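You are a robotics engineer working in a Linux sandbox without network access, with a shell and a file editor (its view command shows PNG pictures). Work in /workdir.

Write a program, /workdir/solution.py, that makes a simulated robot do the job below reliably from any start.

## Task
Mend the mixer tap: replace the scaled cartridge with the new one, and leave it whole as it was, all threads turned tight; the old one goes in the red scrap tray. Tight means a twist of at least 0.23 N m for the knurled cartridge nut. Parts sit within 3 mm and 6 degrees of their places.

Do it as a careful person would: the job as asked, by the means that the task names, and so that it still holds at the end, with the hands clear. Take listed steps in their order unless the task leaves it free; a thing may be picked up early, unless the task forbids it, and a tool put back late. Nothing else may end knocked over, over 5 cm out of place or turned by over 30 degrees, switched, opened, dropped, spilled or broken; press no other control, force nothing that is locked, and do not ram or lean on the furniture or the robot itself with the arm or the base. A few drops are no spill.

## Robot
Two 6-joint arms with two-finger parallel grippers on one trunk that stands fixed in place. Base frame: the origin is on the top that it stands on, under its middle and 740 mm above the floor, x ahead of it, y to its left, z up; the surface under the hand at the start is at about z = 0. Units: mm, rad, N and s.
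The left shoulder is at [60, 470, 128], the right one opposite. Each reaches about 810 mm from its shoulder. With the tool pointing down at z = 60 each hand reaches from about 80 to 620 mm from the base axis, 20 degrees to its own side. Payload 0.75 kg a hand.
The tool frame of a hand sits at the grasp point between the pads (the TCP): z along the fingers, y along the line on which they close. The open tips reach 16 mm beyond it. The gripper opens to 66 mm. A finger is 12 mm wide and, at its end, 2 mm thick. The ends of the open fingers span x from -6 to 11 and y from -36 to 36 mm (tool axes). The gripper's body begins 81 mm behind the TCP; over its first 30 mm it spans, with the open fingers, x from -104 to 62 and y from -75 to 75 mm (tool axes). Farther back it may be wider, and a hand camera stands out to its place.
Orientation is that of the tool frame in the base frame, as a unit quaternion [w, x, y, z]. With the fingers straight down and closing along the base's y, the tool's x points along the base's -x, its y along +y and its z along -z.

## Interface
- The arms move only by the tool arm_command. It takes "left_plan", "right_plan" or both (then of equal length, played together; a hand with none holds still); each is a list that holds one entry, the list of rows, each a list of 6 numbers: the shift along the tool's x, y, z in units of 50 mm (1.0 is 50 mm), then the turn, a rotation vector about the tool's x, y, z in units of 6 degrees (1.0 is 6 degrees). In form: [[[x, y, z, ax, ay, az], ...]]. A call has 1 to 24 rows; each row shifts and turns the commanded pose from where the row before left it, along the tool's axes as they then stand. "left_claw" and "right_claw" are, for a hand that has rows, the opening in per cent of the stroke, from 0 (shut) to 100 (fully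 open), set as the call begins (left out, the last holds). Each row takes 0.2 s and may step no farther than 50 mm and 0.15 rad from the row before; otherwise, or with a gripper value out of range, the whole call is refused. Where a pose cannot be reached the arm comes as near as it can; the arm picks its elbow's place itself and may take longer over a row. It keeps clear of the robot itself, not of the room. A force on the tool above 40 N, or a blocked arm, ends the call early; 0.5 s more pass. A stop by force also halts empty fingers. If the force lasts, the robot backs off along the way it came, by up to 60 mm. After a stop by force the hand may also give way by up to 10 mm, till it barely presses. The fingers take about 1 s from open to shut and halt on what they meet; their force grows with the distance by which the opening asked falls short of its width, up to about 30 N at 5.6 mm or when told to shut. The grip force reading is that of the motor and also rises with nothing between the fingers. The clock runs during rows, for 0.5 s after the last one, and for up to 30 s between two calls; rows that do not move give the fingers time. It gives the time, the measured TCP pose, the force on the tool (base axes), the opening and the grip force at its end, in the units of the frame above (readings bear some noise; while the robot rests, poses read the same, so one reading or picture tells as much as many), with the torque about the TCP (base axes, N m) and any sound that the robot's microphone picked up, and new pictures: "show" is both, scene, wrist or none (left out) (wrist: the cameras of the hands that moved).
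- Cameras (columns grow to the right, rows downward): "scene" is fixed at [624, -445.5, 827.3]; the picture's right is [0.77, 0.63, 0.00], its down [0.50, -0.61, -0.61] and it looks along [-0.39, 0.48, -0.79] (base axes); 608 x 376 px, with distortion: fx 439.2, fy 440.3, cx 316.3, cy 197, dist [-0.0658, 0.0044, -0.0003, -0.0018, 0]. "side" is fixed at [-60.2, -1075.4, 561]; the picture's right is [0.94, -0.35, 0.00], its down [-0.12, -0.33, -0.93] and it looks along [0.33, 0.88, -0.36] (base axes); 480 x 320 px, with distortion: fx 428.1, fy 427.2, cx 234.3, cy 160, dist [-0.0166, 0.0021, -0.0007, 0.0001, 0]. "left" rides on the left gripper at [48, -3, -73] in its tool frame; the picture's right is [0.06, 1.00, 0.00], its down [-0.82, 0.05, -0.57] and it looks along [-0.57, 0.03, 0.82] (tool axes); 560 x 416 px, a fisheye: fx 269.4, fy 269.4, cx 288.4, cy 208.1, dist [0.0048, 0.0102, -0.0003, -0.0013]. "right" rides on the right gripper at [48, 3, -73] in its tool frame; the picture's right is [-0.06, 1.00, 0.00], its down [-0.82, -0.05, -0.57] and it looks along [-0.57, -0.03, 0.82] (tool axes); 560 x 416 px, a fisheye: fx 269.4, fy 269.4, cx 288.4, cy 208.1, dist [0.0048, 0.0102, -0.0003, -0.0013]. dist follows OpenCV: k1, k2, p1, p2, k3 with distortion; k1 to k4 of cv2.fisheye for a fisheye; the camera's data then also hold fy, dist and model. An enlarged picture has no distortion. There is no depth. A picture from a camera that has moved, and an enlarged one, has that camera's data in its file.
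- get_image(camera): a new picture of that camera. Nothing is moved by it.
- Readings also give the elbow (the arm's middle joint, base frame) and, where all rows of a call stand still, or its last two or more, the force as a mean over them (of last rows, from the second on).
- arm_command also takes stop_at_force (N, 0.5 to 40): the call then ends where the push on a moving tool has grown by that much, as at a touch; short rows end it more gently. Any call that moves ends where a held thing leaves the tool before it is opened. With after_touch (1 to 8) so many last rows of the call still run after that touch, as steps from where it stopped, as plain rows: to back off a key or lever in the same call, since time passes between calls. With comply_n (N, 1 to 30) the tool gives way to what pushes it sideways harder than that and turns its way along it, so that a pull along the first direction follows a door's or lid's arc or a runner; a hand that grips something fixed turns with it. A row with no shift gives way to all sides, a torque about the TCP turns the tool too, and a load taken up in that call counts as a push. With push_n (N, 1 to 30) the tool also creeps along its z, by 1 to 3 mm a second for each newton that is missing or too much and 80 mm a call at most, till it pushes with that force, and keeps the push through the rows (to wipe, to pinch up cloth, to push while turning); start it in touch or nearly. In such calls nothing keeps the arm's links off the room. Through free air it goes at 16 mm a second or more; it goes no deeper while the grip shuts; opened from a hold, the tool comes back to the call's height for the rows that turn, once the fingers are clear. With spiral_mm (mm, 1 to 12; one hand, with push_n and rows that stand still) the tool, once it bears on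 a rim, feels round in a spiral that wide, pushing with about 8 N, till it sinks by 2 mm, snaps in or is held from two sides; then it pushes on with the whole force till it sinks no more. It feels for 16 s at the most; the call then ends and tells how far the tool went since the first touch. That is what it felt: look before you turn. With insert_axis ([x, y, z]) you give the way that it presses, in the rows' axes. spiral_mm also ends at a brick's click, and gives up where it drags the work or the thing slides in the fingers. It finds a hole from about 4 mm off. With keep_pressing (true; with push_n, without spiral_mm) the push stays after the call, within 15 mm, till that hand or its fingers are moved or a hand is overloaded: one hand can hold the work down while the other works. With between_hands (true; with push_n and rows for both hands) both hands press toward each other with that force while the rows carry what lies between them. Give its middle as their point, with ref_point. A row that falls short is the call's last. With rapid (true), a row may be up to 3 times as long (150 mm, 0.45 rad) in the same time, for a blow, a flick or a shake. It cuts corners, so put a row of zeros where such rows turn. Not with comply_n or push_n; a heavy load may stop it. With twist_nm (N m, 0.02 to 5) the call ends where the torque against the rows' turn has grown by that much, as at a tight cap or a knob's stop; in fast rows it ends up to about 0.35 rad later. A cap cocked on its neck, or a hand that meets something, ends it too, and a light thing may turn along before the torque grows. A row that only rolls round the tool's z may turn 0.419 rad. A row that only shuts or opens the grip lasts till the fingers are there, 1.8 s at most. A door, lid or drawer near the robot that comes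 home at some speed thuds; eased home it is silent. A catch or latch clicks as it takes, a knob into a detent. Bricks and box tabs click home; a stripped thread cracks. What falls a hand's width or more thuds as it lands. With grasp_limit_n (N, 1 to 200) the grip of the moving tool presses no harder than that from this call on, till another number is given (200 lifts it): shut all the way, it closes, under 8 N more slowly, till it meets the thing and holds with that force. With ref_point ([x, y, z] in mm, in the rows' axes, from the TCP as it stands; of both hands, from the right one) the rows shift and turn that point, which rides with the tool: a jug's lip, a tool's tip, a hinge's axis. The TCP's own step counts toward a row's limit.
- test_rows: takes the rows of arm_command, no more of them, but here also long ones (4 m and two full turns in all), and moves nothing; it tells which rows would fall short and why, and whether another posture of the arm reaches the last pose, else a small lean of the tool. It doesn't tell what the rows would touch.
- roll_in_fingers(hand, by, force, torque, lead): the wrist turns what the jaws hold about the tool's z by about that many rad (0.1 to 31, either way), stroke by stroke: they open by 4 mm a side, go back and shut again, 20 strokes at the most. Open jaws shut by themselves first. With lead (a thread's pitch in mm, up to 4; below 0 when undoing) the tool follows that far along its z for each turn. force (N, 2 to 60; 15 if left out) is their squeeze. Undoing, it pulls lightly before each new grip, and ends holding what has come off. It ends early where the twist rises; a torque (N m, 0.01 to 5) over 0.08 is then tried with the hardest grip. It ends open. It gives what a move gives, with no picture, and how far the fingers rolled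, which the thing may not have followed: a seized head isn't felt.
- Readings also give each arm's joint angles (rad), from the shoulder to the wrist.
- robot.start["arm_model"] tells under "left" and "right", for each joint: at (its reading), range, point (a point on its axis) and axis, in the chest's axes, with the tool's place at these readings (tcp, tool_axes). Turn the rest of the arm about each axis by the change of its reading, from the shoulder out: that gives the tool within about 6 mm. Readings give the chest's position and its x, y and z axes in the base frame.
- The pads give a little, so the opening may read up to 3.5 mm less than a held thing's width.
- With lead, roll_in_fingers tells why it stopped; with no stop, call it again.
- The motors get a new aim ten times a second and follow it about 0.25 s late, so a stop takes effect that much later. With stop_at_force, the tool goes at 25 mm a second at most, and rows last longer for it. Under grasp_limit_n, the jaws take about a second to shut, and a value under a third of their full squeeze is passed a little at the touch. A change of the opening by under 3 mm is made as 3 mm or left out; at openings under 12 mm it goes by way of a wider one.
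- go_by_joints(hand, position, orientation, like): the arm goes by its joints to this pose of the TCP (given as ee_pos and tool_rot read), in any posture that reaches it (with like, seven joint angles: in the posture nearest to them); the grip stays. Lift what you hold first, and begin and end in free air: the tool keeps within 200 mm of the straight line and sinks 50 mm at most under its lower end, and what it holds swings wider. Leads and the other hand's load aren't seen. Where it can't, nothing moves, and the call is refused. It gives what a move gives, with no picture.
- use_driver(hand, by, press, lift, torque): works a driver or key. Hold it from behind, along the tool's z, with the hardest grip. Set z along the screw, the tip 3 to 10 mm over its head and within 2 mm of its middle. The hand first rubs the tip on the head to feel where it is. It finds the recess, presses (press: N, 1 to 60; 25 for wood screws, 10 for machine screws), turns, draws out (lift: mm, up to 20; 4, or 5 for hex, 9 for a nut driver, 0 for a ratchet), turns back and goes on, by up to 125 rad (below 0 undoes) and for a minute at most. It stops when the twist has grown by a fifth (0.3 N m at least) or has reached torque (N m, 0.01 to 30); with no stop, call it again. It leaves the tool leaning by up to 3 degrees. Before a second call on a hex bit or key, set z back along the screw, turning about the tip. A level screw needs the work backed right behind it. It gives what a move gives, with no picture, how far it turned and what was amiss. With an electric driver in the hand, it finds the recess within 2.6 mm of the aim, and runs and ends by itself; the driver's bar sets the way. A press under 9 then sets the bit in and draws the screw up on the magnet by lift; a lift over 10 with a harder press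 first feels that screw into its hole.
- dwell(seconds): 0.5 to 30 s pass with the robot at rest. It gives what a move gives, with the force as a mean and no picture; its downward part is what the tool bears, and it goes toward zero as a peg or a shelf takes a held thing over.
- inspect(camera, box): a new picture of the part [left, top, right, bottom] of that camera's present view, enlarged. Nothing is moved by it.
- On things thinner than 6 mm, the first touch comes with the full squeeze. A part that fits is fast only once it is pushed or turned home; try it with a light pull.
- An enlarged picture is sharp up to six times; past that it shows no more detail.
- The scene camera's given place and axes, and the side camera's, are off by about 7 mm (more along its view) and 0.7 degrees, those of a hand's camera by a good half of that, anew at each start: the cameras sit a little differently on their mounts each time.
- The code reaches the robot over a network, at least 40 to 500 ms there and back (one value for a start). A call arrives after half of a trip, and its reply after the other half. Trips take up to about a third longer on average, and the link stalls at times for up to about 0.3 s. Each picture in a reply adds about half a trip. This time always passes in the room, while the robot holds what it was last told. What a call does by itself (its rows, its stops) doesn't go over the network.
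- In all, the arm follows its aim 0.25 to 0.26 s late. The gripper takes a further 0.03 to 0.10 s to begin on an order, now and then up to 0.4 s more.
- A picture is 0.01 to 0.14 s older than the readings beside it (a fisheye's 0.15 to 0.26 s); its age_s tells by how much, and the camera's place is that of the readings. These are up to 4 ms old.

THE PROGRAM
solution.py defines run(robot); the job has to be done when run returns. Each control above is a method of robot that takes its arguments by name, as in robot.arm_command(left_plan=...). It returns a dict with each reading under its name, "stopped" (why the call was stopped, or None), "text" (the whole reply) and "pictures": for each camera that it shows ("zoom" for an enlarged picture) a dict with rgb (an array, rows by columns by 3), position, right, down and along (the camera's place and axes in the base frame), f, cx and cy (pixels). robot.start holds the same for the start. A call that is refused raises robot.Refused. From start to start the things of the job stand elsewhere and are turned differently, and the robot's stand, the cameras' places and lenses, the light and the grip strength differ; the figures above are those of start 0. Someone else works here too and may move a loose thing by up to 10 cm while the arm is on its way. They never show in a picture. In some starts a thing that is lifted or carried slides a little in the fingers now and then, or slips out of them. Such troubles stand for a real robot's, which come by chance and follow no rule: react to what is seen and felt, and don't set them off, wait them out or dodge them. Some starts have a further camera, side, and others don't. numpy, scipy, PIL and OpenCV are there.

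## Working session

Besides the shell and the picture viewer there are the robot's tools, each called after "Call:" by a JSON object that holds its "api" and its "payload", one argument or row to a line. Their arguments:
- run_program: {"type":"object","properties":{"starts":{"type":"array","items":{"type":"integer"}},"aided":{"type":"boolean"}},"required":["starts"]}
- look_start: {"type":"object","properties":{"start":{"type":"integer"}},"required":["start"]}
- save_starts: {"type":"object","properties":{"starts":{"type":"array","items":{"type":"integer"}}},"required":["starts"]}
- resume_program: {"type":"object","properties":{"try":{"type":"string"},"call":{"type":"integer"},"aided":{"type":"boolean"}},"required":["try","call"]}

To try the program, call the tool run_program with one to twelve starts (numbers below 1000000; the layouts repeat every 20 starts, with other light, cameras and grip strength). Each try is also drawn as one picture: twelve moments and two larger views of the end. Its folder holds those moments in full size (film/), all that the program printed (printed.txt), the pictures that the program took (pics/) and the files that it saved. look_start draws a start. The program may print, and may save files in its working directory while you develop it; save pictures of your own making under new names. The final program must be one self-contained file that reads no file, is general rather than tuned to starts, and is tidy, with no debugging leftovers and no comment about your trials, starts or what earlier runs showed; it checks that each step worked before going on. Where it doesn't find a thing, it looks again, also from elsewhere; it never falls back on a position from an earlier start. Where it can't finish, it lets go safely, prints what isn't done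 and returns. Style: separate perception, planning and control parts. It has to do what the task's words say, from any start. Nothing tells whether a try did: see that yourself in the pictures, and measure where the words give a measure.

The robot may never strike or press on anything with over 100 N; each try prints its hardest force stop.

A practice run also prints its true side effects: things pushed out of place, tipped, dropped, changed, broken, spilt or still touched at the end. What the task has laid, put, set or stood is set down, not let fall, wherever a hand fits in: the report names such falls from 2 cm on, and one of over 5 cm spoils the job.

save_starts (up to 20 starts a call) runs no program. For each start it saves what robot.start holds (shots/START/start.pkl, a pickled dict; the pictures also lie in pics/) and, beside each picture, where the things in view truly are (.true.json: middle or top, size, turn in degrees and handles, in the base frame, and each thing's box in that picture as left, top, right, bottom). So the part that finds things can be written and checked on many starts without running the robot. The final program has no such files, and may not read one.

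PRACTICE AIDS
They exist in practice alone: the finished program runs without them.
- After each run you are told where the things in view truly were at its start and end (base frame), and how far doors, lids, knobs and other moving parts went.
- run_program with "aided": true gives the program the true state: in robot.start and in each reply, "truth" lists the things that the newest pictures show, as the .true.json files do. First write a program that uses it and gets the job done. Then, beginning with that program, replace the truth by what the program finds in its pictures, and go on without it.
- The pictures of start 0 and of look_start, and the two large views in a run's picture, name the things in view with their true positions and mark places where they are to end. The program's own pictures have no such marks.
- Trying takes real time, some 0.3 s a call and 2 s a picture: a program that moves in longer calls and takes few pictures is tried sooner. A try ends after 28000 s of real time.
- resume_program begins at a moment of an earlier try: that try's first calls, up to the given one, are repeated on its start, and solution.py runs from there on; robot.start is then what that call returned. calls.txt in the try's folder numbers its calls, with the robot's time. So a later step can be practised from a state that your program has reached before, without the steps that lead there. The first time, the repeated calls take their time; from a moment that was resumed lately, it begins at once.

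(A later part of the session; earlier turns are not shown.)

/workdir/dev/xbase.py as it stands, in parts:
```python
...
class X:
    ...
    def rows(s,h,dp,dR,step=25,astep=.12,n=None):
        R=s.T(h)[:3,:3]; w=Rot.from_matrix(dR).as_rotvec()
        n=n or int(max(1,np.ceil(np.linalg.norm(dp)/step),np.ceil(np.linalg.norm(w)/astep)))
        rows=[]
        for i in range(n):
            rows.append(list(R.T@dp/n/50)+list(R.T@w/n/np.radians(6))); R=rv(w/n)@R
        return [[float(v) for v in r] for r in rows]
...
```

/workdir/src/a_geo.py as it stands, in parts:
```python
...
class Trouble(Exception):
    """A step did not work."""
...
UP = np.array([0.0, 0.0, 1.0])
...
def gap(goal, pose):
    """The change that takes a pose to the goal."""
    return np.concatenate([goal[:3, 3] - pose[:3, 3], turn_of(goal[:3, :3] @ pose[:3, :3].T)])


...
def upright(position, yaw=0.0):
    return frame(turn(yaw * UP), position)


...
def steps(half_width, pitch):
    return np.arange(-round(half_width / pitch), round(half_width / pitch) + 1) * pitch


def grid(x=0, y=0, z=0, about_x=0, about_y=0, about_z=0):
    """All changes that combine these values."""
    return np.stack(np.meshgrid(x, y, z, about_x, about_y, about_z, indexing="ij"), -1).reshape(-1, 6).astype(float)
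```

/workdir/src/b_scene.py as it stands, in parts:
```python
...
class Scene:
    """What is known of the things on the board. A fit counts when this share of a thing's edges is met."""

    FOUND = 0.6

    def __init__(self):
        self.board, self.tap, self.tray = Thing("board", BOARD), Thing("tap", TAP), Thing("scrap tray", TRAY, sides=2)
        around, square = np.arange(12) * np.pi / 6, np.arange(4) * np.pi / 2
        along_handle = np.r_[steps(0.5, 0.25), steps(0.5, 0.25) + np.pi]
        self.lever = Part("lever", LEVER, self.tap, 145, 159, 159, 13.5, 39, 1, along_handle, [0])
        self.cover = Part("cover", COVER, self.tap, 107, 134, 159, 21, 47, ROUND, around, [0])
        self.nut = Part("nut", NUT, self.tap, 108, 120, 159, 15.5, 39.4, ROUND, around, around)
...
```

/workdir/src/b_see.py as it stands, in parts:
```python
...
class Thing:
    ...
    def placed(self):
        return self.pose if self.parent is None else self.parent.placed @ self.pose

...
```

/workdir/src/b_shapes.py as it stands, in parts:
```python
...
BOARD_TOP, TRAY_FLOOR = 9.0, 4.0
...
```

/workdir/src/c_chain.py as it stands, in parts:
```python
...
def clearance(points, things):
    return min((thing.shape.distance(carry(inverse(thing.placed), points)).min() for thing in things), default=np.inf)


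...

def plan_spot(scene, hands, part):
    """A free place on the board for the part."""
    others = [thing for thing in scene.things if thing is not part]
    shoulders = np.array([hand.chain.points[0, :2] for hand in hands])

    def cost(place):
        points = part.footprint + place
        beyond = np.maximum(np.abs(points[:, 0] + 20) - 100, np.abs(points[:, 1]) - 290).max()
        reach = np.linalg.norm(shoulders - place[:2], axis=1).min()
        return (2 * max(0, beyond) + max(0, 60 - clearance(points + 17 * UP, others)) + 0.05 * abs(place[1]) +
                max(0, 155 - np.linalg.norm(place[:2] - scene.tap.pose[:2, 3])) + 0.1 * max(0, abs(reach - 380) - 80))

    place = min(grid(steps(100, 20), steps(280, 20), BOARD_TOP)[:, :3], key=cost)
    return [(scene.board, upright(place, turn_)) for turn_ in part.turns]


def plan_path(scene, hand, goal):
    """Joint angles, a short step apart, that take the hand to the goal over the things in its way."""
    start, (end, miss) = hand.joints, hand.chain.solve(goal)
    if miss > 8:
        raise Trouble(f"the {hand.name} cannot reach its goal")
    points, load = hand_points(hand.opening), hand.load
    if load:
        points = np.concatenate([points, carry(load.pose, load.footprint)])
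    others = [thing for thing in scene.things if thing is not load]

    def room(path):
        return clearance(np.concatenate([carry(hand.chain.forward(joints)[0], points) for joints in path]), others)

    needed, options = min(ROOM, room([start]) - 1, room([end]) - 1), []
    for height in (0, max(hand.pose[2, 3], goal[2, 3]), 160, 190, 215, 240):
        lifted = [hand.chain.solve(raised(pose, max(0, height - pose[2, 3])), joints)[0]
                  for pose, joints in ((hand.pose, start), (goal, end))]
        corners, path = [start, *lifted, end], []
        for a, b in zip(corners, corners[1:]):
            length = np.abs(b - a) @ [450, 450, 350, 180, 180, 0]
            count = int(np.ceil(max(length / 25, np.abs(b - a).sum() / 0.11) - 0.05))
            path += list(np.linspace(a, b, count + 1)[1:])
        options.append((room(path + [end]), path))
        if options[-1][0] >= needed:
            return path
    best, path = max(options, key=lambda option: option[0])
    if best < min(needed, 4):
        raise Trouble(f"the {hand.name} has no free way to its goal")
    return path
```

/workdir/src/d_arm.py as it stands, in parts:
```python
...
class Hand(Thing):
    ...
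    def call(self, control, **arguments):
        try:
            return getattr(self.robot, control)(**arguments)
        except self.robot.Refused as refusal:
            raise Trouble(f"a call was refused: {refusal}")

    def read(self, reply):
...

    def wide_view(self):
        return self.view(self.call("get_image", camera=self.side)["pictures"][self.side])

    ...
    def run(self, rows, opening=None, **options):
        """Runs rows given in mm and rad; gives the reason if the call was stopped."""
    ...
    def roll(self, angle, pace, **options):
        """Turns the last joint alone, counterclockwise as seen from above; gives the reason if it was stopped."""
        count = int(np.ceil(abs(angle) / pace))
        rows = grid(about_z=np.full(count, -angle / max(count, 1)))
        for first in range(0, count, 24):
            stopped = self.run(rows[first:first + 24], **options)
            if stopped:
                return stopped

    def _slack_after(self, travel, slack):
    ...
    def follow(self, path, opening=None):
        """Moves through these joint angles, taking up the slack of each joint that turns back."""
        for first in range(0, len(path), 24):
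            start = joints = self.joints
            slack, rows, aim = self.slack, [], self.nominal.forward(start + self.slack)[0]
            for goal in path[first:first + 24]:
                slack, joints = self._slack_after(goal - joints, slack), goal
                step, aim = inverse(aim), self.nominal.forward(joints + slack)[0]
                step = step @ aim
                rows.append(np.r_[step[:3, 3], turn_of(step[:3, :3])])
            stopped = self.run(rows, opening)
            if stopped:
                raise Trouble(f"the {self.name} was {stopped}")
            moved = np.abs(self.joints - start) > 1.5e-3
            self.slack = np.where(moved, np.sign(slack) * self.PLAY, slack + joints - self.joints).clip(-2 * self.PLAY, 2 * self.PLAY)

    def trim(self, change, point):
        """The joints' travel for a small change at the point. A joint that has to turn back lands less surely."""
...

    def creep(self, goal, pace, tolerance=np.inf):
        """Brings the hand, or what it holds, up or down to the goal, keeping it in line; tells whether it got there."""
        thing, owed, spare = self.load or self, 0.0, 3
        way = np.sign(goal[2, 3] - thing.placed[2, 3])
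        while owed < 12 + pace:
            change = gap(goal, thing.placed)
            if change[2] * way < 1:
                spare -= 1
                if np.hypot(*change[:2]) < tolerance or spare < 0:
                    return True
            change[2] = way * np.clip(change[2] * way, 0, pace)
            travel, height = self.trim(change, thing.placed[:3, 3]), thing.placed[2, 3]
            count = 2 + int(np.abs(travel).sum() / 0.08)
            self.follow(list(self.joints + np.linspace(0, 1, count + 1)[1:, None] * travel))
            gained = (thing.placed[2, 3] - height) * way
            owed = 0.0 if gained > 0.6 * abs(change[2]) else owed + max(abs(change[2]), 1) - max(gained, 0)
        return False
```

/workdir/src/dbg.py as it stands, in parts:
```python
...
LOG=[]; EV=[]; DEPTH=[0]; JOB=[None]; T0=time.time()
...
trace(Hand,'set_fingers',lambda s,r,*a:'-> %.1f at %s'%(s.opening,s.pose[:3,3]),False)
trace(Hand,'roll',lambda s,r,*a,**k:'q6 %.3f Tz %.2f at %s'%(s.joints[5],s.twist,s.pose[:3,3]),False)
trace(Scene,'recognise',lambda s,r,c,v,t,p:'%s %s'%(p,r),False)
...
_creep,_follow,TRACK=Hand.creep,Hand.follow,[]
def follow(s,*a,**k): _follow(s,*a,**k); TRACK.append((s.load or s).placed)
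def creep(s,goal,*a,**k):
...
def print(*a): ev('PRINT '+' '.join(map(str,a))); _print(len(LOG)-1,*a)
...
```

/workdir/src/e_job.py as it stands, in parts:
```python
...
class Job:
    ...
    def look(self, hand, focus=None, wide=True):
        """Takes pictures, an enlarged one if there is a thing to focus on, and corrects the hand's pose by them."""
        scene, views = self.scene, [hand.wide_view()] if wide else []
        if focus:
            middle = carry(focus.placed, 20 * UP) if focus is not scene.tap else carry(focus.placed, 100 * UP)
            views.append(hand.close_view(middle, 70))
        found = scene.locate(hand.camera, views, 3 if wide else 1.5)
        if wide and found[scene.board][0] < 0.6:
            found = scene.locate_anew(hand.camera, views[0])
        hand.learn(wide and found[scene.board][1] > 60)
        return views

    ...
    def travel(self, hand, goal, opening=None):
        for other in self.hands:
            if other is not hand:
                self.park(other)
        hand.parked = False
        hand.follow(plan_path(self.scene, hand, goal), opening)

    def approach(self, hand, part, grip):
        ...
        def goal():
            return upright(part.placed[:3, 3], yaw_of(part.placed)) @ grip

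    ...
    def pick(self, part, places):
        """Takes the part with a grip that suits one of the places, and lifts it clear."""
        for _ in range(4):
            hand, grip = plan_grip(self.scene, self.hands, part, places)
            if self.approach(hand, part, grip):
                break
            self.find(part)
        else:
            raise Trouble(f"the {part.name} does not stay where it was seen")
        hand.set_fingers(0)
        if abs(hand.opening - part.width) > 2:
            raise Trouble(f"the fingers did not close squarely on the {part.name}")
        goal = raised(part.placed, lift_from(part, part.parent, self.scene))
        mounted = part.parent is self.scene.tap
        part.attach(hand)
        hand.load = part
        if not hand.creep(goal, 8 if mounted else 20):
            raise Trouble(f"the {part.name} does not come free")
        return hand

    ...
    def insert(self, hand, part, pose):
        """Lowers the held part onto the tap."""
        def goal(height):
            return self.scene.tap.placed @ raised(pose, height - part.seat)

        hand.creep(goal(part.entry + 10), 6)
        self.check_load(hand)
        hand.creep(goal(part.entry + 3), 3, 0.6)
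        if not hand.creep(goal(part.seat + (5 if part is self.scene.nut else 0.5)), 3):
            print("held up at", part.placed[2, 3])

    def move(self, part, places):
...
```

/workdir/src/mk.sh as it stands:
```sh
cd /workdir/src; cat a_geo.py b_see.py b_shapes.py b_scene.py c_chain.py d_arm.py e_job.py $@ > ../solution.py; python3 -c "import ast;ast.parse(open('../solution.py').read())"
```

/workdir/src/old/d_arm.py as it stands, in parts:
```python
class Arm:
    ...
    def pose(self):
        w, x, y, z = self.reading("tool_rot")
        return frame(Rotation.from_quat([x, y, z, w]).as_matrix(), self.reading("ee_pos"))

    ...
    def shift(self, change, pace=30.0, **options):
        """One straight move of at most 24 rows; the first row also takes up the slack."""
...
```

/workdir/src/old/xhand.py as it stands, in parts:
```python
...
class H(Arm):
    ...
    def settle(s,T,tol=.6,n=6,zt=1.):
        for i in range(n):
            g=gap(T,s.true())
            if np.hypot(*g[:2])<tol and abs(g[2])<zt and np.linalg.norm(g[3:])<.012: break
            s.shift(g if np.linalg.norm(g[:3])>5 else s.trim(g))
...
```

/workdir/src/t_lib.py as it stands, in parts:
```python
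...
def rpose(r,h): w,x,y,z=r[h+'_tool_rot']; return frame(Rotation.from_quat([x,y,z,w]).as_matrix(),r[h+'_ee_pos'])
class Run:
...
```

```bash
cd /workdir/src; cat > fo.py <<'E'
from t_lib import *
for a in sys.argv[1:]:
    n,I=a.split(':'); R=Run(n); lo,hi=map(int,I.split('-'))
    for i in range(lo,min(hi+1,len(R.LOG))):
        name,k,r,_=R.LOG[i]
        if name!='arm_command': continue
        h='left' if 'left_plan' in k else 'right'; rows=np.array(k[h+'_plan'][0]); P=rpose(r,h)
        print(n,i,'cmd',P[:3,:3]@rows[:,:3].sum(0)*50,'pos',r[h+'_ee_pos'],'F',r[h+'_contact_force'],'T',r[h+'_wrist_torque'],'o',r[h+'_opening'],r['stopped'] or '',r.get('heard',''))
E
python3 fo.py 23_0:17-24 23_16:16-24 22:18-24; python3 - <<'E'
import sys; sys.path.insert(0,'/workdir/src')
from t_lib import *
R=Run('22'); print(R.LOG[20][2]['text']); print(R.LOG[20][2].keys())
E
```

```text
23_0 17 cmd [-1.06 -0.2  -4.84] pos [369.5, -20.2, 166.2] F [3.3, -5.3, 4.6] T [0.23, 0.25, 0.02] o 66.0  
23_0 18 cmd [-1.57  1.9  11.88] pos [368.4, -18.6, 162.8] F [11.3, -18.9, 3.3] T [0.31, 0.09, 0.08] o 66.0  
23_0 19 cmd [ 0.3  -0.9   0.04] pos [368.2, -18.7, 162.6] F [3.6, -6.5, -1.4] T [0.0, -0.14, 0.0] o 66.0  
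23_0 20 cmd [ 0.49 -0.79  0.32] pos [368.8, -20.1, 163.0] F [8.7, -14.4, 1.8] T [0.31, 0.08, 0.06] o 66.0  
23_0 21 cmd [0. 0. 0.] pos [368.9, -20.0, 163.1] F [9.1, -15.4, 0.5] T [0.12, 0.23, -0.11] o 39.2  
23_0 22 cmd [-0.13  0.27  8.15] pos [368.9, -20.0, 163.2] F [12.5, -22.0, -4.7] T [0.23, -0.06, 0.13] o 39.2  
23_0 23 cmd [-0.11  0.22  7.79] pos [368.8, -19.9, 163.3] F [16.4, -28.8, -5.8] T [0.37, 0.08, 0.18] o 39.2  
23_0 24 cmd [-0.08  0.17  7.73] pos [368.6, -19.9, 163.4] F [10.7, -18.9, -13.8] T [-0.32, -0.3, 0.04] o 39.2  
23_16 16 cmd [-0.32  0.41 -4.91] pos [323.5, 26.9, 168.9] F [2.0, -2.7, 4.6] T [0.29, 0.27, 0.03] o 66.0  
23_16 17 cmd [-0.3   0.09 -2.79] pos [322.9, 27.4, 165.0] F [-4.0, 10.4, -2.8] T [-0.29, -0.25, -0.01] o 66.0  
23_16 18 cmd [0. 0. 0.] pos [322.7, 26.8, 163.4] F [1.7, -1.9, 3.1] T [-0.01, 0.16, -0.02] o 38.3  
23_16 19 cmd [ 0.03 -0.05  9.77] pos [322.3, 27.2, 167.8] F [-4.0, 8.9, -6.4] T [-0.33, -0.12, -0.03] o 38.3  pop
23_16 20 cmd [ 0.32 -0.33  7.99] pos [322.3, 27.0, 177.9] F [-7.1, 13.1, -6.4] T [-0.33, -0.11, -0.02] o 38.3  
23_16 21 cmd [0.42 0.07 8.  ] pos [322.3, 26.5, 186.3] F [-7.2, 14.3, -6.7] T [-0.3, -0.19, -0.1] o 38.3  
23_16 22 cmd [0.17 0.54 7.93] pos [322.0, 27.2, 194.6] F [-8.0, 13.6, -7.2] T [-0.28, -0.2, -0.02] o 38.3  
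23_16 23 cmd [ 0.46 -0.13  7.88] pos [322.6, 26.3, 204.3] F [-9.0, 15.5, -7.4] T [-0.3, -0.12, -0.05] o 38.3  
23_16 24 cmd [ 59.02 149.03 -58.22] pos [382.4, 173.5, 137.7] F [9.0, -11.3, 1.5] T [0.34, 0.14, 0.03] o 38.3  
22 18 cmd [0. 0. 0.] pos [323.3, 26.6, 166.6] F [-0.6, 2.4, 1.6] T [-0.26, 0.14, -0.02] o 38.3  
22 19 cmd [ 0.1  -0.12  9.99] pos [323.2, 26.5, 166.7] F [-6.4, 14.4, -15.8] T [-0.85, -0.32, -0.06] o 38.3  
22 20 cmd [0.13 0.07 7.98] pos [322.7, 26.9, 174.5] F [-2.7, 6.4, -6.2] T [-0.35, -0.13, -0.04] o 38.3  pop
22 21 cmd [ 0.55 -0.35  8.02] pos [323.2, 26.7, 181.4] F [-2.9, 6.6, -6.6] T [-0.36, -0.08, -0.13] o 38.3  
22 22 cmd [-0.01 -0.07  8.  ] pos [323.5, 27.0, 191.8] F [-1.5, 4.2, -4.5] T [-0.07, 0.05, -0.05] o 38.3  
22 23 cmd [-0.9  -0.43  7.9 ] pos [323.7, 26.5, 200.7] F [-4.3, 10.2, -7.6] T [-0.25, -0.29, -0.04] o 38.3  
22 24 cmd [-0.75  0.35  5.84] pos [322.8, 26.8, 202.4] F [-2.6, 3.2, -5.6] T [-0.26, -0.29, -0.02] o 38.3  
clock: 33.9
left_ee_pos: [322.7, 26.9, 174.5]
left_tool_rot: [0.068, 0.122, 0.99, 0.03]
left_contact_force: [-2.7, 6.4, -6.2]
left_wrist_torque: [-0.35, -0.13, -0.04]
left_opening: 38.3
left_finger_force: 31.8
left_joint angles: [1.093, 0.56, 0.0, 0.937, -0.145, 1.616, 0.838]
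left_elbow: [157.1, 284.1, 350.1]
right_ee_pos: [284.5, -426.3, 238.5]
right_tool_rot: [-0.012, -0.037, 0.999, 0.008]
right_contact_force: [2.8, 0.8, 2.3]
right_wrist_torque: [0.0, 0.12, 0.01]
right_opening: 66.0
right_finger_force: 0.0
right_joint angles: [0.176, -0.417, 0.0, 1.948, 0.019, 1.632, 0.101]
right_elbow: [-6.1, -481.9, 426.0]
left joints allow a turn about the tool's z of: [3.84, -2.094]
chest position: [-0.3, 0.1, 127.8]
chest axes: [[1.0, 0.0, 0.0], [0.0, 1.0, 0.0], [0.0, 0.0, 1.0]]
heard: pop
dict_keys(['stopped', 'text', 'clock', 'left_ee_pos', 'left_tool_rot', 'left_contact_force', 'left_wrist_torque', 'left_opening', 'left_finger_force', 'left_joint angles', 'left_elbow', 'right_ee_pos', 'right_tool_rot', 'right_contact_force', 'right_wrist_torque', 'right_opening', 'right_finger_force', 'right_joint angles', 'right_elbow', "left joints allow a turn about the tool's z of", 'chest position', 'chest axes', 'heard', 'truth', 'pictures'])
```

```bash
cd /workdir/src; python3 - <<'E'
s=open('d_arm.py').read()
s=s.replace('''    def wide_view(self):
''','''    def settle(self):
        """Pictures are older than the readings, so the arm has to stand for a moment before one is taken."""
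        self.read(self.call("dwell", seconds=0.6))

    def wide_view(self):
''')
s=s.replace('''        """Moves through these joint angles, taking up the slack of each joint that turns back."""''','''        """Moves through these joint angles, taking up the slack of each joint that turns back; tells if it was stopped."""''')
s=s.replace('''                raise Trouble(f"the {self.name} was {stopped}")
''','''                return stopped
''')
a=s.index('    def creep(')
s=s[:a]+'''    def shift(self, change):
        travel = self.trim(change, (self.load or self).placed[:3, 3])
        count = 2 + int(np.abs(travel).sum() / 0.08)
        return self.follow(list(self.joints + np.linspace(0, 1, count + 1)[1:, None] * travel))

    def creep(self, goal, pace, tolerance=np.inf, patience=12.0):
        """Brings the hand, or what it holds, up or down to the goal, keeping it in line; tells whether it got there.

        It gives up, and eases off, when the aim has run on by the patience without the hand following.
        """
        thing, owed, spare = self.load or self, 0.0, 3
        way = np.sign(goal[2, 3] - thing.placed[2, 3])
        while owed < patience + pace:
            change, height = gap(goal, thing.placed), thing.placed[2, 3]
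            if change[2] * way < 1:
                spare -= 1
                if np.hypot(*change[:2]) < tolerance or spare < 0:
                    return True
            change[2] = way * np.clip(change[2] * way, 0, pace)
            if self.shift(change):
                return False
            gained = (thing.placed[2, 3] - height) * way
            owed = 0.0 if gained > 0.6 * abs(change[2]) else owed + max(abs(change[2]), 1) - max(gained, 0)
        self.run(np.tile(np.r_[-way * owed / 4 * self.pose[2, :3], 0, 0, 0], (4, 1)))
        self.slack[:] = 0
        return False

    def press(self, force, **options):
        """Pushes straight down with this force."""
        return self.run(np.zeros((8, 6)), push_n=force, insert_axis=(-self.pose[2, :3]).tolist(), **options)
'''
open('d_arm.py','w').write(s)

s=open('e_job.py').read()
s=s.replace('''        scene, views = self.scene, [hand.wide_view()] if wide else []
''','''        hand.settle()
        scene, views = self.scene, [hand.wide_view()] if wide else []
''')
s=s.replace('''        hand.follow(plan_path(self.scene, hand, goal), opening)
''','''        stopped = hand.follow(plan_path(self.scene, hand, goal), opening)
        if stopped:
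            raise Trouble(f"the {hand.name} was stopped on its way: {stopped}")
''')
s=s.replace("if not hand.creep(goal, 8 if mounted else 20):","if not hand.creep(goal, 8 if mounted else 20, patience=60 if part is self.scene.lever else 15):")
s=s.replace('''            print("held up at", part.placed[2, 3])
''','''            print("held up at", part.name, part.placed[2, 3])
            if part is not self.scene.lever or part.placed[2, 3] > part.entry - 3:
                hand.press(6, spiral_mm=3)
                print("spiral to", part.placed[2, 3])
        if part is self.scene.lever:
            for force in (12, 20, 28):
                hand.press(force)
                print("pressed to", part.placed[2, 3])
                if part.placed[2, 3] < part.seat + 1:
                    break
''')
open('e_job.py','w').write(s)

s=open('c_chain.py').read()
a=s.index('def plan_spot'); b=s.index('def plan_path')
s=s[:a]+'''def plan_spots(scene, hands, part):
    """Free places on the board for the part, one for each hand that has a good one within easy reach."""
    others, options = [thing for thing in scene.things if thing is not part], []
    spots = grid(steps(100, 20), steps(300, 20), BOARD_TOP)[:, :3]
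    costs = 0.02 * np.abs(spots[:, 1]) + (155 - np.linalg.norm(spots[:, :2] - scene.tap.pose[:2, 3], axis=1)).clip(0)
    for i, spot in enumerate(spots):
        points = part.footprint + spot
        beyond = np.maximum(np.abs(points[:, 0] + 15) - 110, np.abs(points[:, 1]) - 305).max()
        costs[i] += 2 * max(0, beyond) + 0.02 * max(0, 65 - clearance(points + 17 * UP, others)) ** 2
    for hand in hands:
        reach = np.linalg.norm(spots[:, :2] - hand.chain.points[0, :2], axis=1)
        total = costs + 0.3 * (np.abs(reach - 370) - 110).clip(0)
        options.append((total.min(), spots[total.argmin()]))
    best = min(cost for cost, _ in options)
    return [(scene.board, upright(spot, yaw)) for cost, spot in options if cost < best + 20 for yaw in part.turns]


'''+s[b:]
open('c_chain.py','w').write(s)
E
sed -i 's/plan_spot(/plan_spots(/' e_job.py t3.py; sed -i 's/FOUND = 0.6/FOUND = 0.5/' b_scene.py; sed -i "s/def follow(s,\*a,\*\*k): _follow(s,\*a,\*\*k); TRACK.append((s.load or s).placed)/def follow(s,*a,**k): r=_follow(s,*a,**k); TRACK.append((s.load or s).placed); return r/" dbg.py
sed -i "s/^trace(Hand,'roll'/trace(Hand,'press',lambda s,r,*a,**k:'%s %s'%(k,where(s.load or s)),False)\ntrace(Hand,'roll'/" dbg.py; python3 t3.py | head -40; sh mk.sh dbg.py
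```

```text
start 0 [370. -20.   0.] [ 17. 201.]
   lever left lean 28 head -29 -29 to [-40. 280.   9.] cost 0.3 0.3 0.5s
   cover right lean 14 head 30 30 to [  60. -240.    9.] cost 0.2 0.7 0.7s
   nut left lean 21 head -60 -30 to [-100.  140.    9.] cost 0.1 0.3 1.2s
   old cartridge right lean 14 head 90 30 to [ -65. -205.   13.] cost 0.6 0.2 0.3s
   new cartridge left lean 28 head -66 -90 to [  0.   0. 101.] cost 0.3 0.3 0.5s
   nut left lean 21 head -30 -60 to [  0.   0. 108.] cost 0.3 0.1 2.4s
   cover right lean 14 head 30 30 to [  0.   0. 107.] cost 0.7 0.2 0.6s
   lever left lean 28 head -29 -29 to [  0.   0. 145.] cost 0.3 0.3 0.6s
start 8 [370.  30.   0.] [ 33. 198.]
   lever left lean 14 head -29 -29 to [-40. 260.   9.] cost 0.2 0.1 0.5s
   cover left lean 14 head -30 -30 to [-100.  160.    9.] cost 0.2 0.3 0.6s
   nut left lean 14 head -60 -30 to [ 60. 280.   9.] cost 0.1 0.7 1.0s
   old cartridge right lean 28 head 0 30 to [ -65. -205.   13.] cost 13.6 0.3 1.1s
   new cartridge left lean 14 head -86 -90 to [  0.   0. 101.] cost 1.3 0.3 0.4s
   nut left lean 14 head -30 -60 to [  0.   0. 108.] cost 0.7 0.1 1.2s
   cover left lean 14 head -30 -30 to [  0.   0. 107.] cost 0.3 0.2 0.6s
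   lever left lean 14 head -29 -29 to [  0.   0. 145.] cost 0.1 0.2 0.5s
start 11 [220. -20.   0.] [-13. 224.]
   lever left lean 7 head -14 -14 to [ 60. 140.   9.] cost 1.3 0.9 0.3s
   cover left lean 7 head -90 -90 to [-100.  160.    9.] cost 0.2 1.0 0.5s
   nut left lean 7 head -60 -60 to [ 60. 280.   9.] cost 0.1 0.1 1.2s
   old cartridge right lean 0 head 90 90 to [ -65. -205.   13.] cost 0.3 0.1 0.2s
   new cartridge left lean 7 head -53 -90 to [  0.   0. 101.] cost 0.1 0.1 0.2s
   nut left lean 7 head -60 -60 to [  0.   0. 108.] cost 0.1 0.1 0.7s
   cover left lean 7 head -90 -90 to [  0.   0. 107.] cost 1.0 0.2 0.5s
   lever left lean 7 head -14 -14 to [  0.   0. 145.] cost 0.9 1.3 0.4s
start 13 [320.  30.   0.] [90. 26.]
   lever left lean 7 head -14 -14 to [ 60. 160.   9.] cost 0.7 0.8 0.4s
   cover left lean 7 head -60 -60 to [-100.  160.    9.] cost 0.0 1.1 0.6s
   nut left lean 0 head 180 -30 to [-40. 260.   9.] cost 1.4 0.1 0.7s
   old cartridge right lean 21 head 90 60 to [ -65. -205.   13.] cost 0.2 0.4 0.9s
   new cartridge left lean 0 head -134 180 to [  0.   0. 101.] cost 1.6 2.0 0.2s
   nut left lean 0 head -30 180 to [  0.   0. 108.] cost 0.1 1.4 0.9s
   cover left lean 7 head -60 -60 to [  0.   0. 107.] cost 1.1 0.0 0.6s
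   lever left lean 7 head -14 -14 to [  0.   0. 145.] cost 0.8 0.7 0.5s
start 16 [320.  30.   0.] [ -3. 172.]
   lever left lean 7 head -14 -14 to [ 40. 260.   9.] cost 0.3 0.9 0.4s
   cover left lean 7 head -60 -60 to [-100.  160.    9.] cost 0.0 1.0 0.5s
   nut left lean 0 head 180 0 to [ 60. 140.   9.] cost 1.5 0.9 1.7s
```

Call:
{"api": "run_program", "payload": {
  "starts": [16,0,11,13],
  "aided": true
}}

```text
start 16: the program ran to its end; ended at 367 s after 223 calls; force stops 0; side effects: mixer worn is still touched; picture: runs/024_start16/film.png
truly, at the start (base frame, mm): new cartridge middle [317.0, 202.0, 38.0], turned -78.0 degrees; cartridge cover middle [320.0, 30.0, 124.0], turned -90.0 degrees; mixer lever middle [291.0, 30.0, 156.0], turned -90.0 degrees; mixer scrap top [255.0, -175.0, 13.0], turned -90.0 degrees; basin mixer tap middle [292.0, 30.0, 63.0], turned -90.0 degrees; red scrap tray middle [255.0, -175.0, 20.0], turned -90.0 degrees; grey work board middle [310.0, 30.0, 11.0], turned -90.0 degrees; tap leaflet middle [591.0, 32.0, 133.0], turned -90.0 degrees
truly, at the end (base frame, mm): new cartridge middle [317.0, 202.0, 38.0], turned -78.0 degrees; cartridge cover middle [219.0, 188.0, 26.0], turned -90.0 degrees; knurled cartridge nut middle [379.0, 168.0, 22.0], turned -57.0 degrees; mixer lever middle [330.0, 289.0, 20.0], turned -90.0 degrees; scaled cartridge middle [255.0, -174.0, 93.0], turned -30.0 degrees; mixer scrap top [255.0, -175.0, 13.0], turned -90.0 degrees; red scrap tray middle [255.0, -175.0, 20.0], turned -90.0 degrees; basin mixer tap middle [292.0, 30.0, 63.0], turned -90.0 degrees; grey work board middle [310.0, 30.0, 11.0], turned -90.0 degrees; tap leaflet middle [591.0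, 32.0, 133.0], turned -90.0 degrees
223 Not done: the old cartridge has shifted in the fingers
calls 224 pics 40 clock 366.0 real 343

start 0: the program ran to its end; ended at 233 s after 181 calls; force stops 0; side effects: mixer nut is still touched; picture: runs/024_start0/film.png
truly, at the start (base frame, mm): new cartridge middle [387.0, 181.0, 38.0], turned 24.0 degrees; cartridge cover middle [370.0, -20.0, 124.0], turned -90.0 degrees; mixer lever middle [341.0, -20.0, 156.0], turned -90.0 degrees; mixer scrap top [305.0, -225.0, 13.0], turned -90.0 degrees; red scrap tray middle [305.0, -225.0, 20.0], turned -90.0 degrees; basin mixer tap middle [342.0, -20.0, 63.0], turned -90.0 degrees; grey work board middle [360.0, -20.0, 11.0], turned -90.0 degrees; tap leaflet middle [639.0, -6.0, 133.0], turned -90.0 degrees
truly, at the end (base frame, mm): new cartridge middle [387.0, 181.0, 38.0], turned 24.0 degrees; cartridge cover middle [270.0, 139.0, 26.0], turned -90.0 degrees; knurled cartridge nut middle [370.0, -21.0, 122.0], turned -129.0 degrees; mixer lever middle [301.0, 260.0, 20.0], turned -89.0 degrees; scaled cartridge middle [370.0, -21.0, 130.0], turned -90.0 degrees; mixer scrap top [305.0, -225.0, 13.0], turned -90.0 degrees; basin mixer tap middle [341.0, -20.0, 63.0], turned -90.0 degrees; grey work board middle [360.0, -20.0, 11.0], turned -90.0 degrees; red scrap tray middle [305.0, -225.0, 20.0], turned -90.0 degrees; tap leaflet middle [639.0, -6.0, 133.0], turned -90.0 degrees
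181 Not done: the nut does not come free
calls 182 pics 32 clock 233.2 real 232

start 11: the program ran to its end; ended at 239 s after 191 calls; force stops 1, the hardest at 40 N; side effects: mixer nut is still touched; picture: runs/024_start11/film.png
truly, at the start (base frame, mm): new cartridge middle [207.0, 204.0, 38.0], turned -143.0 degrees; cartridge cover middle [220.0, -20.0, 124.0], turned -90.0 degrees; mixer lever middle [191.0, -20.0, 156.0], turned -90.0 degrees; mixer scrap top [155.0, -225.0, 13.0], turned -90.0 degrees; basin mixer tap middle [192.0, -20.0, 63.0], turned -90.0 degrees; grey work board middle [210.0, -20.0, 11.0], turned -90.0 degrees; red scrap tray middle [155.0, -225.0, 20.0], turned -90.0 degrees; tap leaflet middle [487.0, -27.0, 133.0], turned -87.0 degrees
truly, at the end (base frame, mm): new cartridge middle [207.0, 204.0, 38.0], turned -143.0 degrees; cartridge cover middle [120.0, 158.0, 26.0], turned -90.0 degrees; knurled cartridge nut middle [220.0, -20.0, 124.0], turned -118.0 degrees; mixer lever middle [250.0, 118.0, 20.0], turned -90.0 degrees; scaled cartridge middle [220.0, -20.0, 131.0], turned -87.0 degrees; mixer scrap top [155.0, -225.0, 13.0], turned -90.0 degrees; basin mixer tap middle [190.0, -22.0, 65.0], turned -87.0 degrees; grey work board middle [210.0, -20.0, 11.0], turned -90.0 degrees; red scrap tray middle [155.0, -225.0, 20.0], turned -90.0 degrees; tap leaflet middle [487.0, -27.0, 133.0], turned -87.0 degrees
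191 Not done: the nut does not come free
calls 192 pics 32 clock 239.2 real 253

start 13: the program ran to its end; ended at 239 s after 173 calls; force stops 0; side effects: none; picture: runs/024_start13/film.png
truly, at the start (base frame, mm): new cartridge middle [410.0, 56.0, 38.0], turned 136.0 degrees; cartridge cover middle [320.0, 30.0, 124.0], turned -90.0 degrees; mixer lever middle [291.0, 30.0, 156.0], turned -90.0 degrees; mixer scrap top [255.0, -175.0, 13.0], turned -90.0 degrees; basin mixer tap middle [292.0, 30.0, 63.0], turned -90.0 degrees; red scrap tray middle [255.0, -175.0, 20.0], turned -90.0 degrees; grey work board middle [310.0, 30.0, 11.0], turned -90.0 degrees; tap leaflet middle [581.0, 38.0, 133.0], turned -90.0 degrees
truly, at the end (base frame, mm): new cartridge middle [410.0, 56.0, 38.0], turned 136.0 degrees; cartridge cover middle [221.0, 188.0, 26.0], turned -89.0 degrees; knurled cartridge nut middle [320.0, 30.0, 126.0], turned 89.0 degrees; mixer lever middle [351.0, 189.0, 20.0], turned -90.0 degrees; scaled cartridge middle [320.0, 31.0, 130.0], turned -88.0 degrees; mixer scrap top [255.0, -175.0, 13.0], turned -90.0 degrees; basin mixer tap middle [292.0, 30.0, 63.0], turned -90.0 degrees; grey work board middle [310.0, 30.0, 11.0], turned -90.0 degrees; tap leaflet middle [581.0, 38.0, 133.0], turned -90.0 degrees; red scrap tray middle [255.0, -175.0, 20.0], turned -90.0 degrees
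173 Not done: the nut does not come free
calls 174 pics 32 clock 239.4 real 241
```

```bash
cd /workdir; for s in 0 11; do echo == $s; sed -n '/unscrew/,$p' runs/024_start$s/trace.txt | grep -v 'set_fingers(54)' | cut -c1-170; done; echo; tail -n 12 runs/024_start13/trace.txt | cut -c1-200;  tail -n 18 runs/024_start16/trace.txt | cut -c1-200
```

```text
== 0
92 unscrew()
96   travel(right hand,[ -0.1   0.8 200. ],66) miss [-0.3  0.9  1.4  0.9  0.5 -0.2] q [ 0.98  0.55  0.88  0.01  1.48 -0.03]
99   locate W b 1.00/225 t 0.88/398 d[ 0.1 -0.   0.3  0.6  0.5  0.1] tap [-0.  -0.3] -0.1
99   measure nut 0.80 [  0.2  -0.2 107.8] y-0 t0.6 d[ 0.2  0.1 -0.2  0.6 -0.3  0. ]
100   travel(right hand,[ -0.   -0.3 160. ]) miss [ 0.2 -1.2 -0.2 -0.2  0.  -0.1] q [ 0.98  0.75  0.65  0.01  1.71 -0.02]
100   grip_nut(right hand,-0.2,3)
101     roll(-0.179,0.4) q6 0.158 Tz 0.02 at [  0.5   1.4 160. ]
104     locate W b 0.99/177 t 0.89/422 d[-0.4  0.4  0.3 -0.3 -0.1 -0.1] tap [-0.1  0.2] -0.1
104     measure nut 0.70 [  0.1   0.2 107.7] y-0 t0.6 d[-0.1 -0.1 -0.1  0.   0.   0. ]
111     creep [  2.2   2.3 132.2] True: 2.0/28/0.3 0.9/28/0.7 0.7/20/0.7 0.5/16/1.3 0.9/11/1.5 1.1/5/2.5 2.1/1/2.2 0.4/-4/0.8
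112     set_fingers(0) -> 40.0 at [  2.3   1.7 128.3]
113   roll(0.4,0.05) q6 -0.240 Tz -0.09 at [  1.3   2.3 128.6]
114   grip_nut(right hand,-2.7,0.5)
115     roll(-2.46,0.4) q6 2.206 Tz -0.01 at [  1.3   0.7 129.2]
118     locate W b 0.79/117 t 0.90/369 d[-0.   1.4  0.  -0.4  0.   0.1] tap [0.1 0.5] -0.1
118     measure nut 0.92 [  0.1   0.8 108.3] y-0 t0.6 d[-0.1  0.3  0.6  0.   0.   0. ]
120     creep [  0.2   0.3 132.8] True: 2.1/-3/1.1 2.2/-1/0.3 0.3/-1/0.4
121     set_fingers(0) -> 39.6 at [ -0.1   0.3 132.2]
122     !! right hand out of reach, approached as far as the arm can: row 22 (row 22: joint 6 at its end (1 is at the shoulder); short by 1.0 mm and 0.122 rad)
122   roll(5.4,0.25) q6 -3.050 Tz -0.04 at [ -0.4   0.3 133.4]
123   grip_nut(right hand,-2.7,0.5)
124       !! right hand out of reach, approached as far as the arm can: row 1 (row 1: joint 6 at its end (1 is at the shoulder); short by 1.0 mm and 0.349 rad)
124     roll(0.355,0.4) q6 -3.060 Tz 0.00 at [ -0.9  -0.9 134.1]
127     locate W b 1.00/142 t 0.88/493 d[-0.1 -0.9  0.   0.1  0.1 -0. ] tap [-0.2 -0.3] -0.3
127     measure nut 0.87 [ -0.1   0.  109.4] y-0 t0.6 d[0.1 0.  1.1 0.  0.  0. ]
131     creep [ -0.4  -0.3 133.9] True: 1.4/1/0.2 1.4/1/0.1 0.9/2/0.6 1.4/0/0.8 0.4/-3/0.2
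132     set_fingers(0) -> 39.4 at [ -0.6  -0.7 130.9]
133     !! right hand out of reach, approached as far as the arm can: row 1 (row 1: joint 6 at its end (1 is at the shoulder); short by 1.0 mm and 0.244 rad)
133   roll(5.4,0.25) q6 -3.060 Tz -0.03 at [ -0.7  -0.8 130.9]
134   grip_nut(right hand,-2.7,0.5)
135       !! right hand out of reach, approached as far as the arm can: row 1 (row 1: joint 6 at its end (1 is at the shoulder); short by 1.0 mm and 0.367 rad)
135     roll(0.362,0.4) q6 -3.061 Tz -0.01 at [ -2.2  -1.2 131.1]
138     locate W b 1.00/141 t 0.87/478 d[ 0.  -0.2 -0.1  0.   0.1 -0. ] tap [-0.2 -0.7] -0.2
138     measure nut 0.88 [ -0.1  -0.3 109.4] y-0 t0.6 d[0.  0.  0.1 0.  0.  0. ]
142     creep [ -0.4  -0.7 133.9] True: 2.2/-2/0.4 1.8/0/0.9 1.8/0/0.9 1.7/-0/0.9 0.3/-1/0.7
143     set_fingers(0) -> 39.4 at [ -0.7  -1.  133.1]
144     !! right hand out of reach, approached as far as the arm can: row 1 (row 1: joint 6 at its end (1 is at the shoulder); short by 2.0 mm and 0.262 rad)
144   roll(5.4,0.25) q6 -3.060 Tz -0.01 at [ -0.7  -1.  133.1]
145   grip_nut(right hand,-2.7,0.5)
146       !! right hand out of reach, approached as far as the arm can: row 1 (row 1: joint 6 at its end (1 is at the shoulder); short by 1.0 mm and 0.349 rad)
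146     roll(0.36,0.4) q6 -3.058 Tz 0.00 at [ -0.7  -1.3 133.4]
149     locate W b 1.00/142 t 0.84/471 d[ 2.2  0.9 -0.4 -0.1  0.6  0.1] tap [1.  0.3] -0.3
149     measure nut 0.86 [  2.1   0.6 109. ] y-0 t0.6 d[ 1.  -0.  -0.5  0.   0.   0. ]
152     creep [  1.8   0.2 133.5] True: 0.7/-0/0.7 0.8/0/0.7 1.0/-1/0.9 0.3/-1/0.9
153     set_fingers(0) -> 39.4 at [  1.4  -0.2 133.2]
154     !! right hand out of reach, approached as far as the arm can: row 1 (row 1: joint 6 at its end (1 is at the shoulder); short by 1.0 mm and 0.244 rad)
154   roll(5.4,0.25) q6 -3.059 Tz 0.04 at [  1.3  -0.2 133.1]
155   set_fingers(66) -> 66.0 at [  0.9  -0.9 133.7]
157   creep [  0.9  -0.9 158.7] True: 0.0/-25/0.0 0.5/-7/0.5 0.3/2/0.7
157 move(nut)
157   pick(nut)
157     approach(right hand,nut,[ 0.4  0.6 25. ])
159       travel(right hand,[  2.5   1.2 197. ],64.4) miss [-1.1  1.1  0.9  0.4  0.1  0.2] q [ 0.97  0.49  1.    0.02  1.37 -0.09]
162       locate W b 1.00/223 t 0.88/378 d[-1.6 -1.3  0.5  0.5 -0.6 -0. ] tap [-0.  -0.4] -0.2
162       measure nut 0.73 [  0.   -0.3 109.4] y-0 t1.0 d[-1.  -0.2  0.4  0.4  0.2 -0. ]
167       creep [  0.4   0.4 152.3] True: 2.2/45/0.8 1.0/33/0.4 1.4/23/0.9 1.4/9/0.5 0.3/2/0.9 0.6/-1/1.1
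169       locate z b 1.00/80 t 0.94/191 d[-0.1  0.6 -0.1 -0.1 -0.1 -0.1] tap [-0.  -0.4] -0.2
169       measure nut 0.82 [ -0.1  -0.5 109.1] y-0 t0.5 d[-0.1 -0.2 -0.2 -1.3  0.4 -0. ]
176       creep [  0.2   0.2 134.1] True: 1.2/18/1.0 0.1/12/1.0 0.2/9/0.9 0.4/7/1.2 1.2/0/0.9 0.9/-2/1.4 0.9/-2/1.4 0.3/-1/1.6
177     set_fingers(0) -> 40.0 at [  1.    0.6 133.1]
181     creep [ -0.1  -0.5 172.1] False: 0.0/-63/0.0 0.0/-63/0.1 0.2/-63/0.2 0.1/-63/0.4
181 PRINT Not done: the nut does not come free
== 11
99 unscrew()
103   travel(right hand,[  1.1   1.2 200. ],66) miss [ 0.6 -0.5  0.8  0.4  0.4 -0.2] q [ 1.23  0.28  1.31 -0.    1.37  0.01]
106   locate W b 0.99/208 t 0.86/407 d[-2.3 -0.4 -0.3  0.3  0.   0. ] tap [0.9 0. ] 0.5
106   measure nut 0.74 [  1.   -0.4 108.2] y0 t0.2 d[ 0.1 -0.5  0.2  0.2  0.   0. ]
107   travel(right hand,[  0.9   0.  160. ]) miss [-0.6 -1.  -0.7 -0.1  0.2  0. ] q [1.22 0.43 1.18 0.   1.54 0.  ]
107   grip_nut(right hand,-0.2,3)
108     roll(-0.202,0.4) q6 0.199 Tz 0.01 at [  1.5   1.2 160.4]
111     locate W b 1.00/168 t 0.89/431 d[-0.5  0.6  0.4 -0.  -0.1  0.1] tap [0.6 0.4] 0.5
111     measure nut 0.67 [  0.7   0.1 107.8] y1 t0.2 d[-0.   0.1 -0.4  0.   0.   0. ]
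118     creep [  2.3   2.6 132.3] True: 1.4/28/0.3 0.5/24/0.5 1.1/21/0.9 0.5/15/1.9 0.5/10/0.3 0.4/5/0.3 1.0/3/0.5 0.5/-1/0.4
119     set_fingers(0) -> 39.8 at [  2.    2.1 131.2]
120   roll(0.4,0.05) q6 -0.201 Tz -0.02 at [  1.5   2.6 131.2]
121   grip_nut(right hand,-2.7,0.5)
122     roll(-2.5,0.4) q6 2.282 Tz -0.02 at [  1.7   2.4 130.9]
125     locate W b 1.00/162 t 0.88/365 d[-0.7  0.7  0.1 -0.7  0.1 -0.1] tap [0.5 1. ] 0.2
125     measure nut 0.90 [  0.5   1.  108. ] y0 t0.2 d[-0.1  0.3  0.2  0.   0.   0. ]
128     creep [  0.7   0.6 132.5] True: 2.2/-2/0.3 1.6/-1/0.4 1.1/0/0.3 0.3/1/0.4
129     set_fingers(0) -> 39.8 at [  0.8   0.2 133.7]
130     !! right hand out of reach, approached as far as the arm can: row 22 (row 22: joint 6 at its end (1 is at the shoulder); short by 1.0 mm and 0.052 rad)
130   roll(5.4,0.25) q6 -3.049 Tz -0.10 at [  0.4   0.3 135.1]
131   grip_nut(right hand,-2.7,0.5)
132       !! right hand out of reach, approached as far as the arm can: row 1 (row 1: joint 6 at its end (1 is at the shoulder); short by 5.0 mm and 0.349 rad)
132     roll(0.347,0.4) q6 -3.059 Tz -0.09 at [  0.5   1.  134.4]
135     locate W b 0.97/150 t 0.84/470 d[ 0.3 -0.2 -0.   0.   0.2  0.1] tap [0.5 0.5] 0.5
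135     measure nut 0.86 [  0.5   0.6 109.5] y1 t0.2 d[-0.   0.1  1.5  0.   0.   0. ]
138     creep [  0.3   0.2 134. ] True: 0.7/0/1.0 0.9/0/1.1 0.8/-3/0.8 0.9/-3/0.8
139     set_fingers(0) -> 39.6 at [  0.1  -0.6 130.8]
140     !! right hand out of reach, approached as far as the arm can: row 1 (row 1: joint 6 at its end (1 is at the shoulder); short by 1.0 mm and 0.244 rad)
140   roll(5.4,0.25) q6 -3.061 Tz -0.03 at [  0.1  -0.7 130.8]
141   grip_nut(right hand,-2.7,0.5)
142       !! right hand out of reach, approached as far as the arm can: row 1 (row 1: joint 6 at its end (1 is at the shoulder); short by 3.0 mm and 0.367 rad)
142     roll(0.361,0.4) q6 -3.061 Tz -0.08 at [ -0.7   0.2 130.8]
145     locate W b 0.98/155 t 0.78/425 d[ 1.4 -0.3 -0.2  0.   0.4 -0. ] tap [1.5 0.4] 0.5
145     measure nut 0.87 [  2.2   0.4 109.2] y0 t0.2 d[ 0.8 -0.1 -0.3  0.   0.   0. ]
152     creep [  2.   -0.  133.7] True: 1.3/-4/0.7 0.5/-4/0.8 0.4/-3/0.9 0.4/-2/1.2 0.9/-0/1.3 0.9/0/1.3 1.0/2/2.0 0.5/2/1.8
153     set_fingers(0) -> 39.6 at [  1.9   0.3 135.6]
154     !! right hand out of reach, approached as far as the arm can: row 1 (row 1: joint 6 at its end (1 is at the shoulder); short by 1.0 mm and 0.244 rad)
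154   roll(5.4,0.25) q6 -3.057 Tz -0.05 at [  1.9   0.3 135.6]
155   grip_nut(right hand,-2.7,0.5)
156       !! right hand out of reach, approached as far as the arm can: row 1 (row 1: joint 6 at its end (1 is at the shoulder); short by 6.0 mm and 0.349 rad)
156     roll(0.357,0.4) q6 -3.059 Tz -0.01 at [  1.7   1.2 135.6]
159     locate W b 0.99/146 t 0.81/443 d[ 0.2 -0.4  0.  -0.   0.1  0. ] tap [1.5 0.1] 0.5
159     measure nut 0.89 [  2.2   0.  109.3] y1 t0.2 d[-0.  -0.1  0.   0.   0.   0. ]
160     creep [  2.   -0.4 133.8] True: 1.3/2/2.1 0.5/1/1.9
161     set_fingers(0) -> 39.6 at [  2.2  -0.2 134.2]
162     !! right hand out of reach, approached as far as the arm can: row 1 (row 1: joint 6 at its end (1 is at the shoulder); short by 1.0 mm and 0.244 rad)
162   roll(5.4,0.25) q6 -3.059 Tz -0.03 at [  2.2  -0.2 134.2]
163   set_fingers(66) -> 65.6 at [  2.2  -0.2 134.3]
166   creep [  2.2  -0.2 159.3] True: 0.0/-25/0.0 2.2/-17/0.8 1.5/-4/0.2 0.1/1/0.2
166 move(nut)
166   pick(nut)
166     approach(right hand,nut,[ 0.   3.  24.5])
168       travel(right hand,[  2.2   3.  196.8],64.4) miss [-0.   0.5  0.4  0.2  0.1 -0.3] q [ 1.23  0.43  1.06 -0.    1.64 -0.36]
171       locate W b 0.92/162 t 0.90/513 d[ 0.8 -0.6 -0.3  1.  -0.3  0.1] tap [ 1.4 -0.7] 0.6
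171       measure nut 0.74 [  2.2  -1.2 108.8] y1 t0.6 d[ 0.1 -0.5 -0.5  0.4 -0.2 -0. ]
175       creep [  2.2   1.8 151.3] True: 0.9/45/0.9 1.3/37/0.4 0.7/25/1.2 0.9/11/1.6 0.6/-0/1.3
177       locate z b 0.93/26 t 0.88/220 d[-0.3 -0.4  0.2 -0.1  0.1 -0. ] tap [ 1.4 -0.7] 0.6
177       measure nut 0.70 [  2.5  -0.8 108.5] y1 t0.5 d[ 0.3  0.4 -0.3 -0.2 -0.1  0. ]
184       creep [  2.5   2.2 133. ] True: 1.4/18/1.5 0.8/15/1.1 0.2/10/1.1 0.9/6/1.0 0.7/1/1.0 0.8/-2/1.1 0.8/-2/1.1 0.6/-5/1.1
185     set_fingers(0) -> 39.6 at [  2.7   2.1 128.3]
191       !! stops so far: 1, the hardest at 40 N | stopped in row 2 (right hand): the force on the tool passed its limit at 40 N (the readings are from after the stop); 
191     creep [  2.5  -0.8 171.5] False: 0.0/-63/0.0 0.2/-63/0.9 4.6/-62/2.4 3.0/-59/2.4 0.3/-51/2.2 1.3/-50/2.0 1.8/-61/3.6
191 PRINT Not done: the nut does not come free

150     approach(left hand,nut,[ 0.   3.  24.5])
151       travel(left hand,[  2.2   4.3 199.1],64.4) miss [ 2.   0.8  3.7 -0.3 -0.3 -0.1] q [ 1.05  0.57  0.85 -0.03  1.72  2.61]
154       locate W b 0.89/162 t 0.91/512 d[-0.4 -2.9 -0.1  0.4 -0.2  0.2] tap [ 1.3 -0.6] 0.4
154       measure nut 0.81 [  2.2  -1.1 111.3] y0 t0.7 d[-0.2 -0.1 -0.3  0.1  0.7  0. ]
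158       creep [  2.1   1.9 153.8] True: 2.5/42/0.7 2.5/32/0.8 1.0/19/1.9 0.4/9/2.0 0.8/-2/2.2
160       locate z b 0.66/27 t 0.87/230 d[ 0.  -0.3  0.5  0.2  0.1 -0. ] tap [ 1.3 -0.6] 0.4
160       measure nut 0.83 [  2.3  -1.3 112.6] y0 t0.7 d[ 0.2 -0.2  1.3  0.1  0.   0. ]
166       creep [  2.3   1.7 137.1] True: 0.4/14/2.4 0.3/10/2.4 0.7/4/0.9 1.0/-1/0.6 0.8/-1/0.6 0.8/-1/0.6 0.9/-0/0.3
167     set_fingers(0) -> 39.5 at [  2.4   2.7 136.9]
173       !! stopped in row 1 (left hand): the held thing left the tool; the commanded pose is now the measured one
173     creep [  2.3  -1.3 175.6] False: 0.0/-63/0.0 0.2/-60/0.4 0.5/-51/1.4 0.4/-43/1.2 0.7/-36/1.2 0.4/-25/1.6 1.3/-24/1.8
173 PRINT Not done: the nut does not come free
195   measure nut 0.83 [ 59.1 139.6   9. ] y-150 t0.5 d[-0.8 -0.   0.   0.   0.   0. ]
195 move(old cartridge)
195   pick(old cartridge)
195     approach(right hand,old cartridge,[-1.6  0.  59.4])
200       travel(right hand,[ -1.3   1.3 200.4],32) miss [-0.   1.6  0.   0.2  0.  -0.2] q [ 1.24  0.63  0.81 -0.44  1.55  1.14]
203       locate W b 1.00/193 t 0.87/580 d[-3.  -2.  -1.4  0.6  0.1  0.7] tap [0.3 0.3] 0.1
203       measure old cartridge 0.79 [  1.6   0.7 100.1] y-2 t1.1 d[ 1.2  0.4 -0.9 -0.  -1.1 -2.2]
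206       creep [ -0.    0.7 177.4] True: 5.0/21/3.0 0.3/9/0.9 0.6/2/0.6 0.4/-3/0.5
208       locate z b 1.00/50 t 0.89/290 d[-0.1 -0.   0.   0.   0.1 -0. ] tap [0.3 0.3] 0.1
208       measure old cartridge 0.70 [  1.2   0.4 100.4] y-3 t0.9 d[-0.4 -0.3  0.3 -0.6  0.5 -1.2]
211       creep [ -0.4   0.5 159.7] True: 0.8/14/1.2 0.9/11/0.6 1.2/5/0.3 0.8/-1/0.4
212     set_fingers(0) -> 6.9 at [ -1.2   0.6 158.1]
217     creep [  1.2   0.4 140.4] True: 0.0/-40/0.0 1.0/-35/0.3 0.8/-23/0.4 0.9/-18/0.3 0.7/-9/0.6 0.8/-1/0.7
217   place(right hand,old cartridge)
220     travel(right hand,[ -65.9 -205.1  125.7]) miss [-0.2 -0.5 -0.1  0.1  0.2 -0.2] q [ 0.94 -0.21  2.24  0.11  0.66 -0.25]
223     locate W b 0.99/147 t 0.86/37 d[ 0.9  0.1 -2.2 -0.1  0.2  0.4] tap [0.6 0.3] 0.2
223     measure old cartridge 0.34 [ -64.2 -203.3   65.8] y61 t0.3 d[0. 0. 0. 0. 0. 0.] inhand [2.1 0.3 7.7]
223 PRINT Not done: the old cartridge has shifted in the fingers
```

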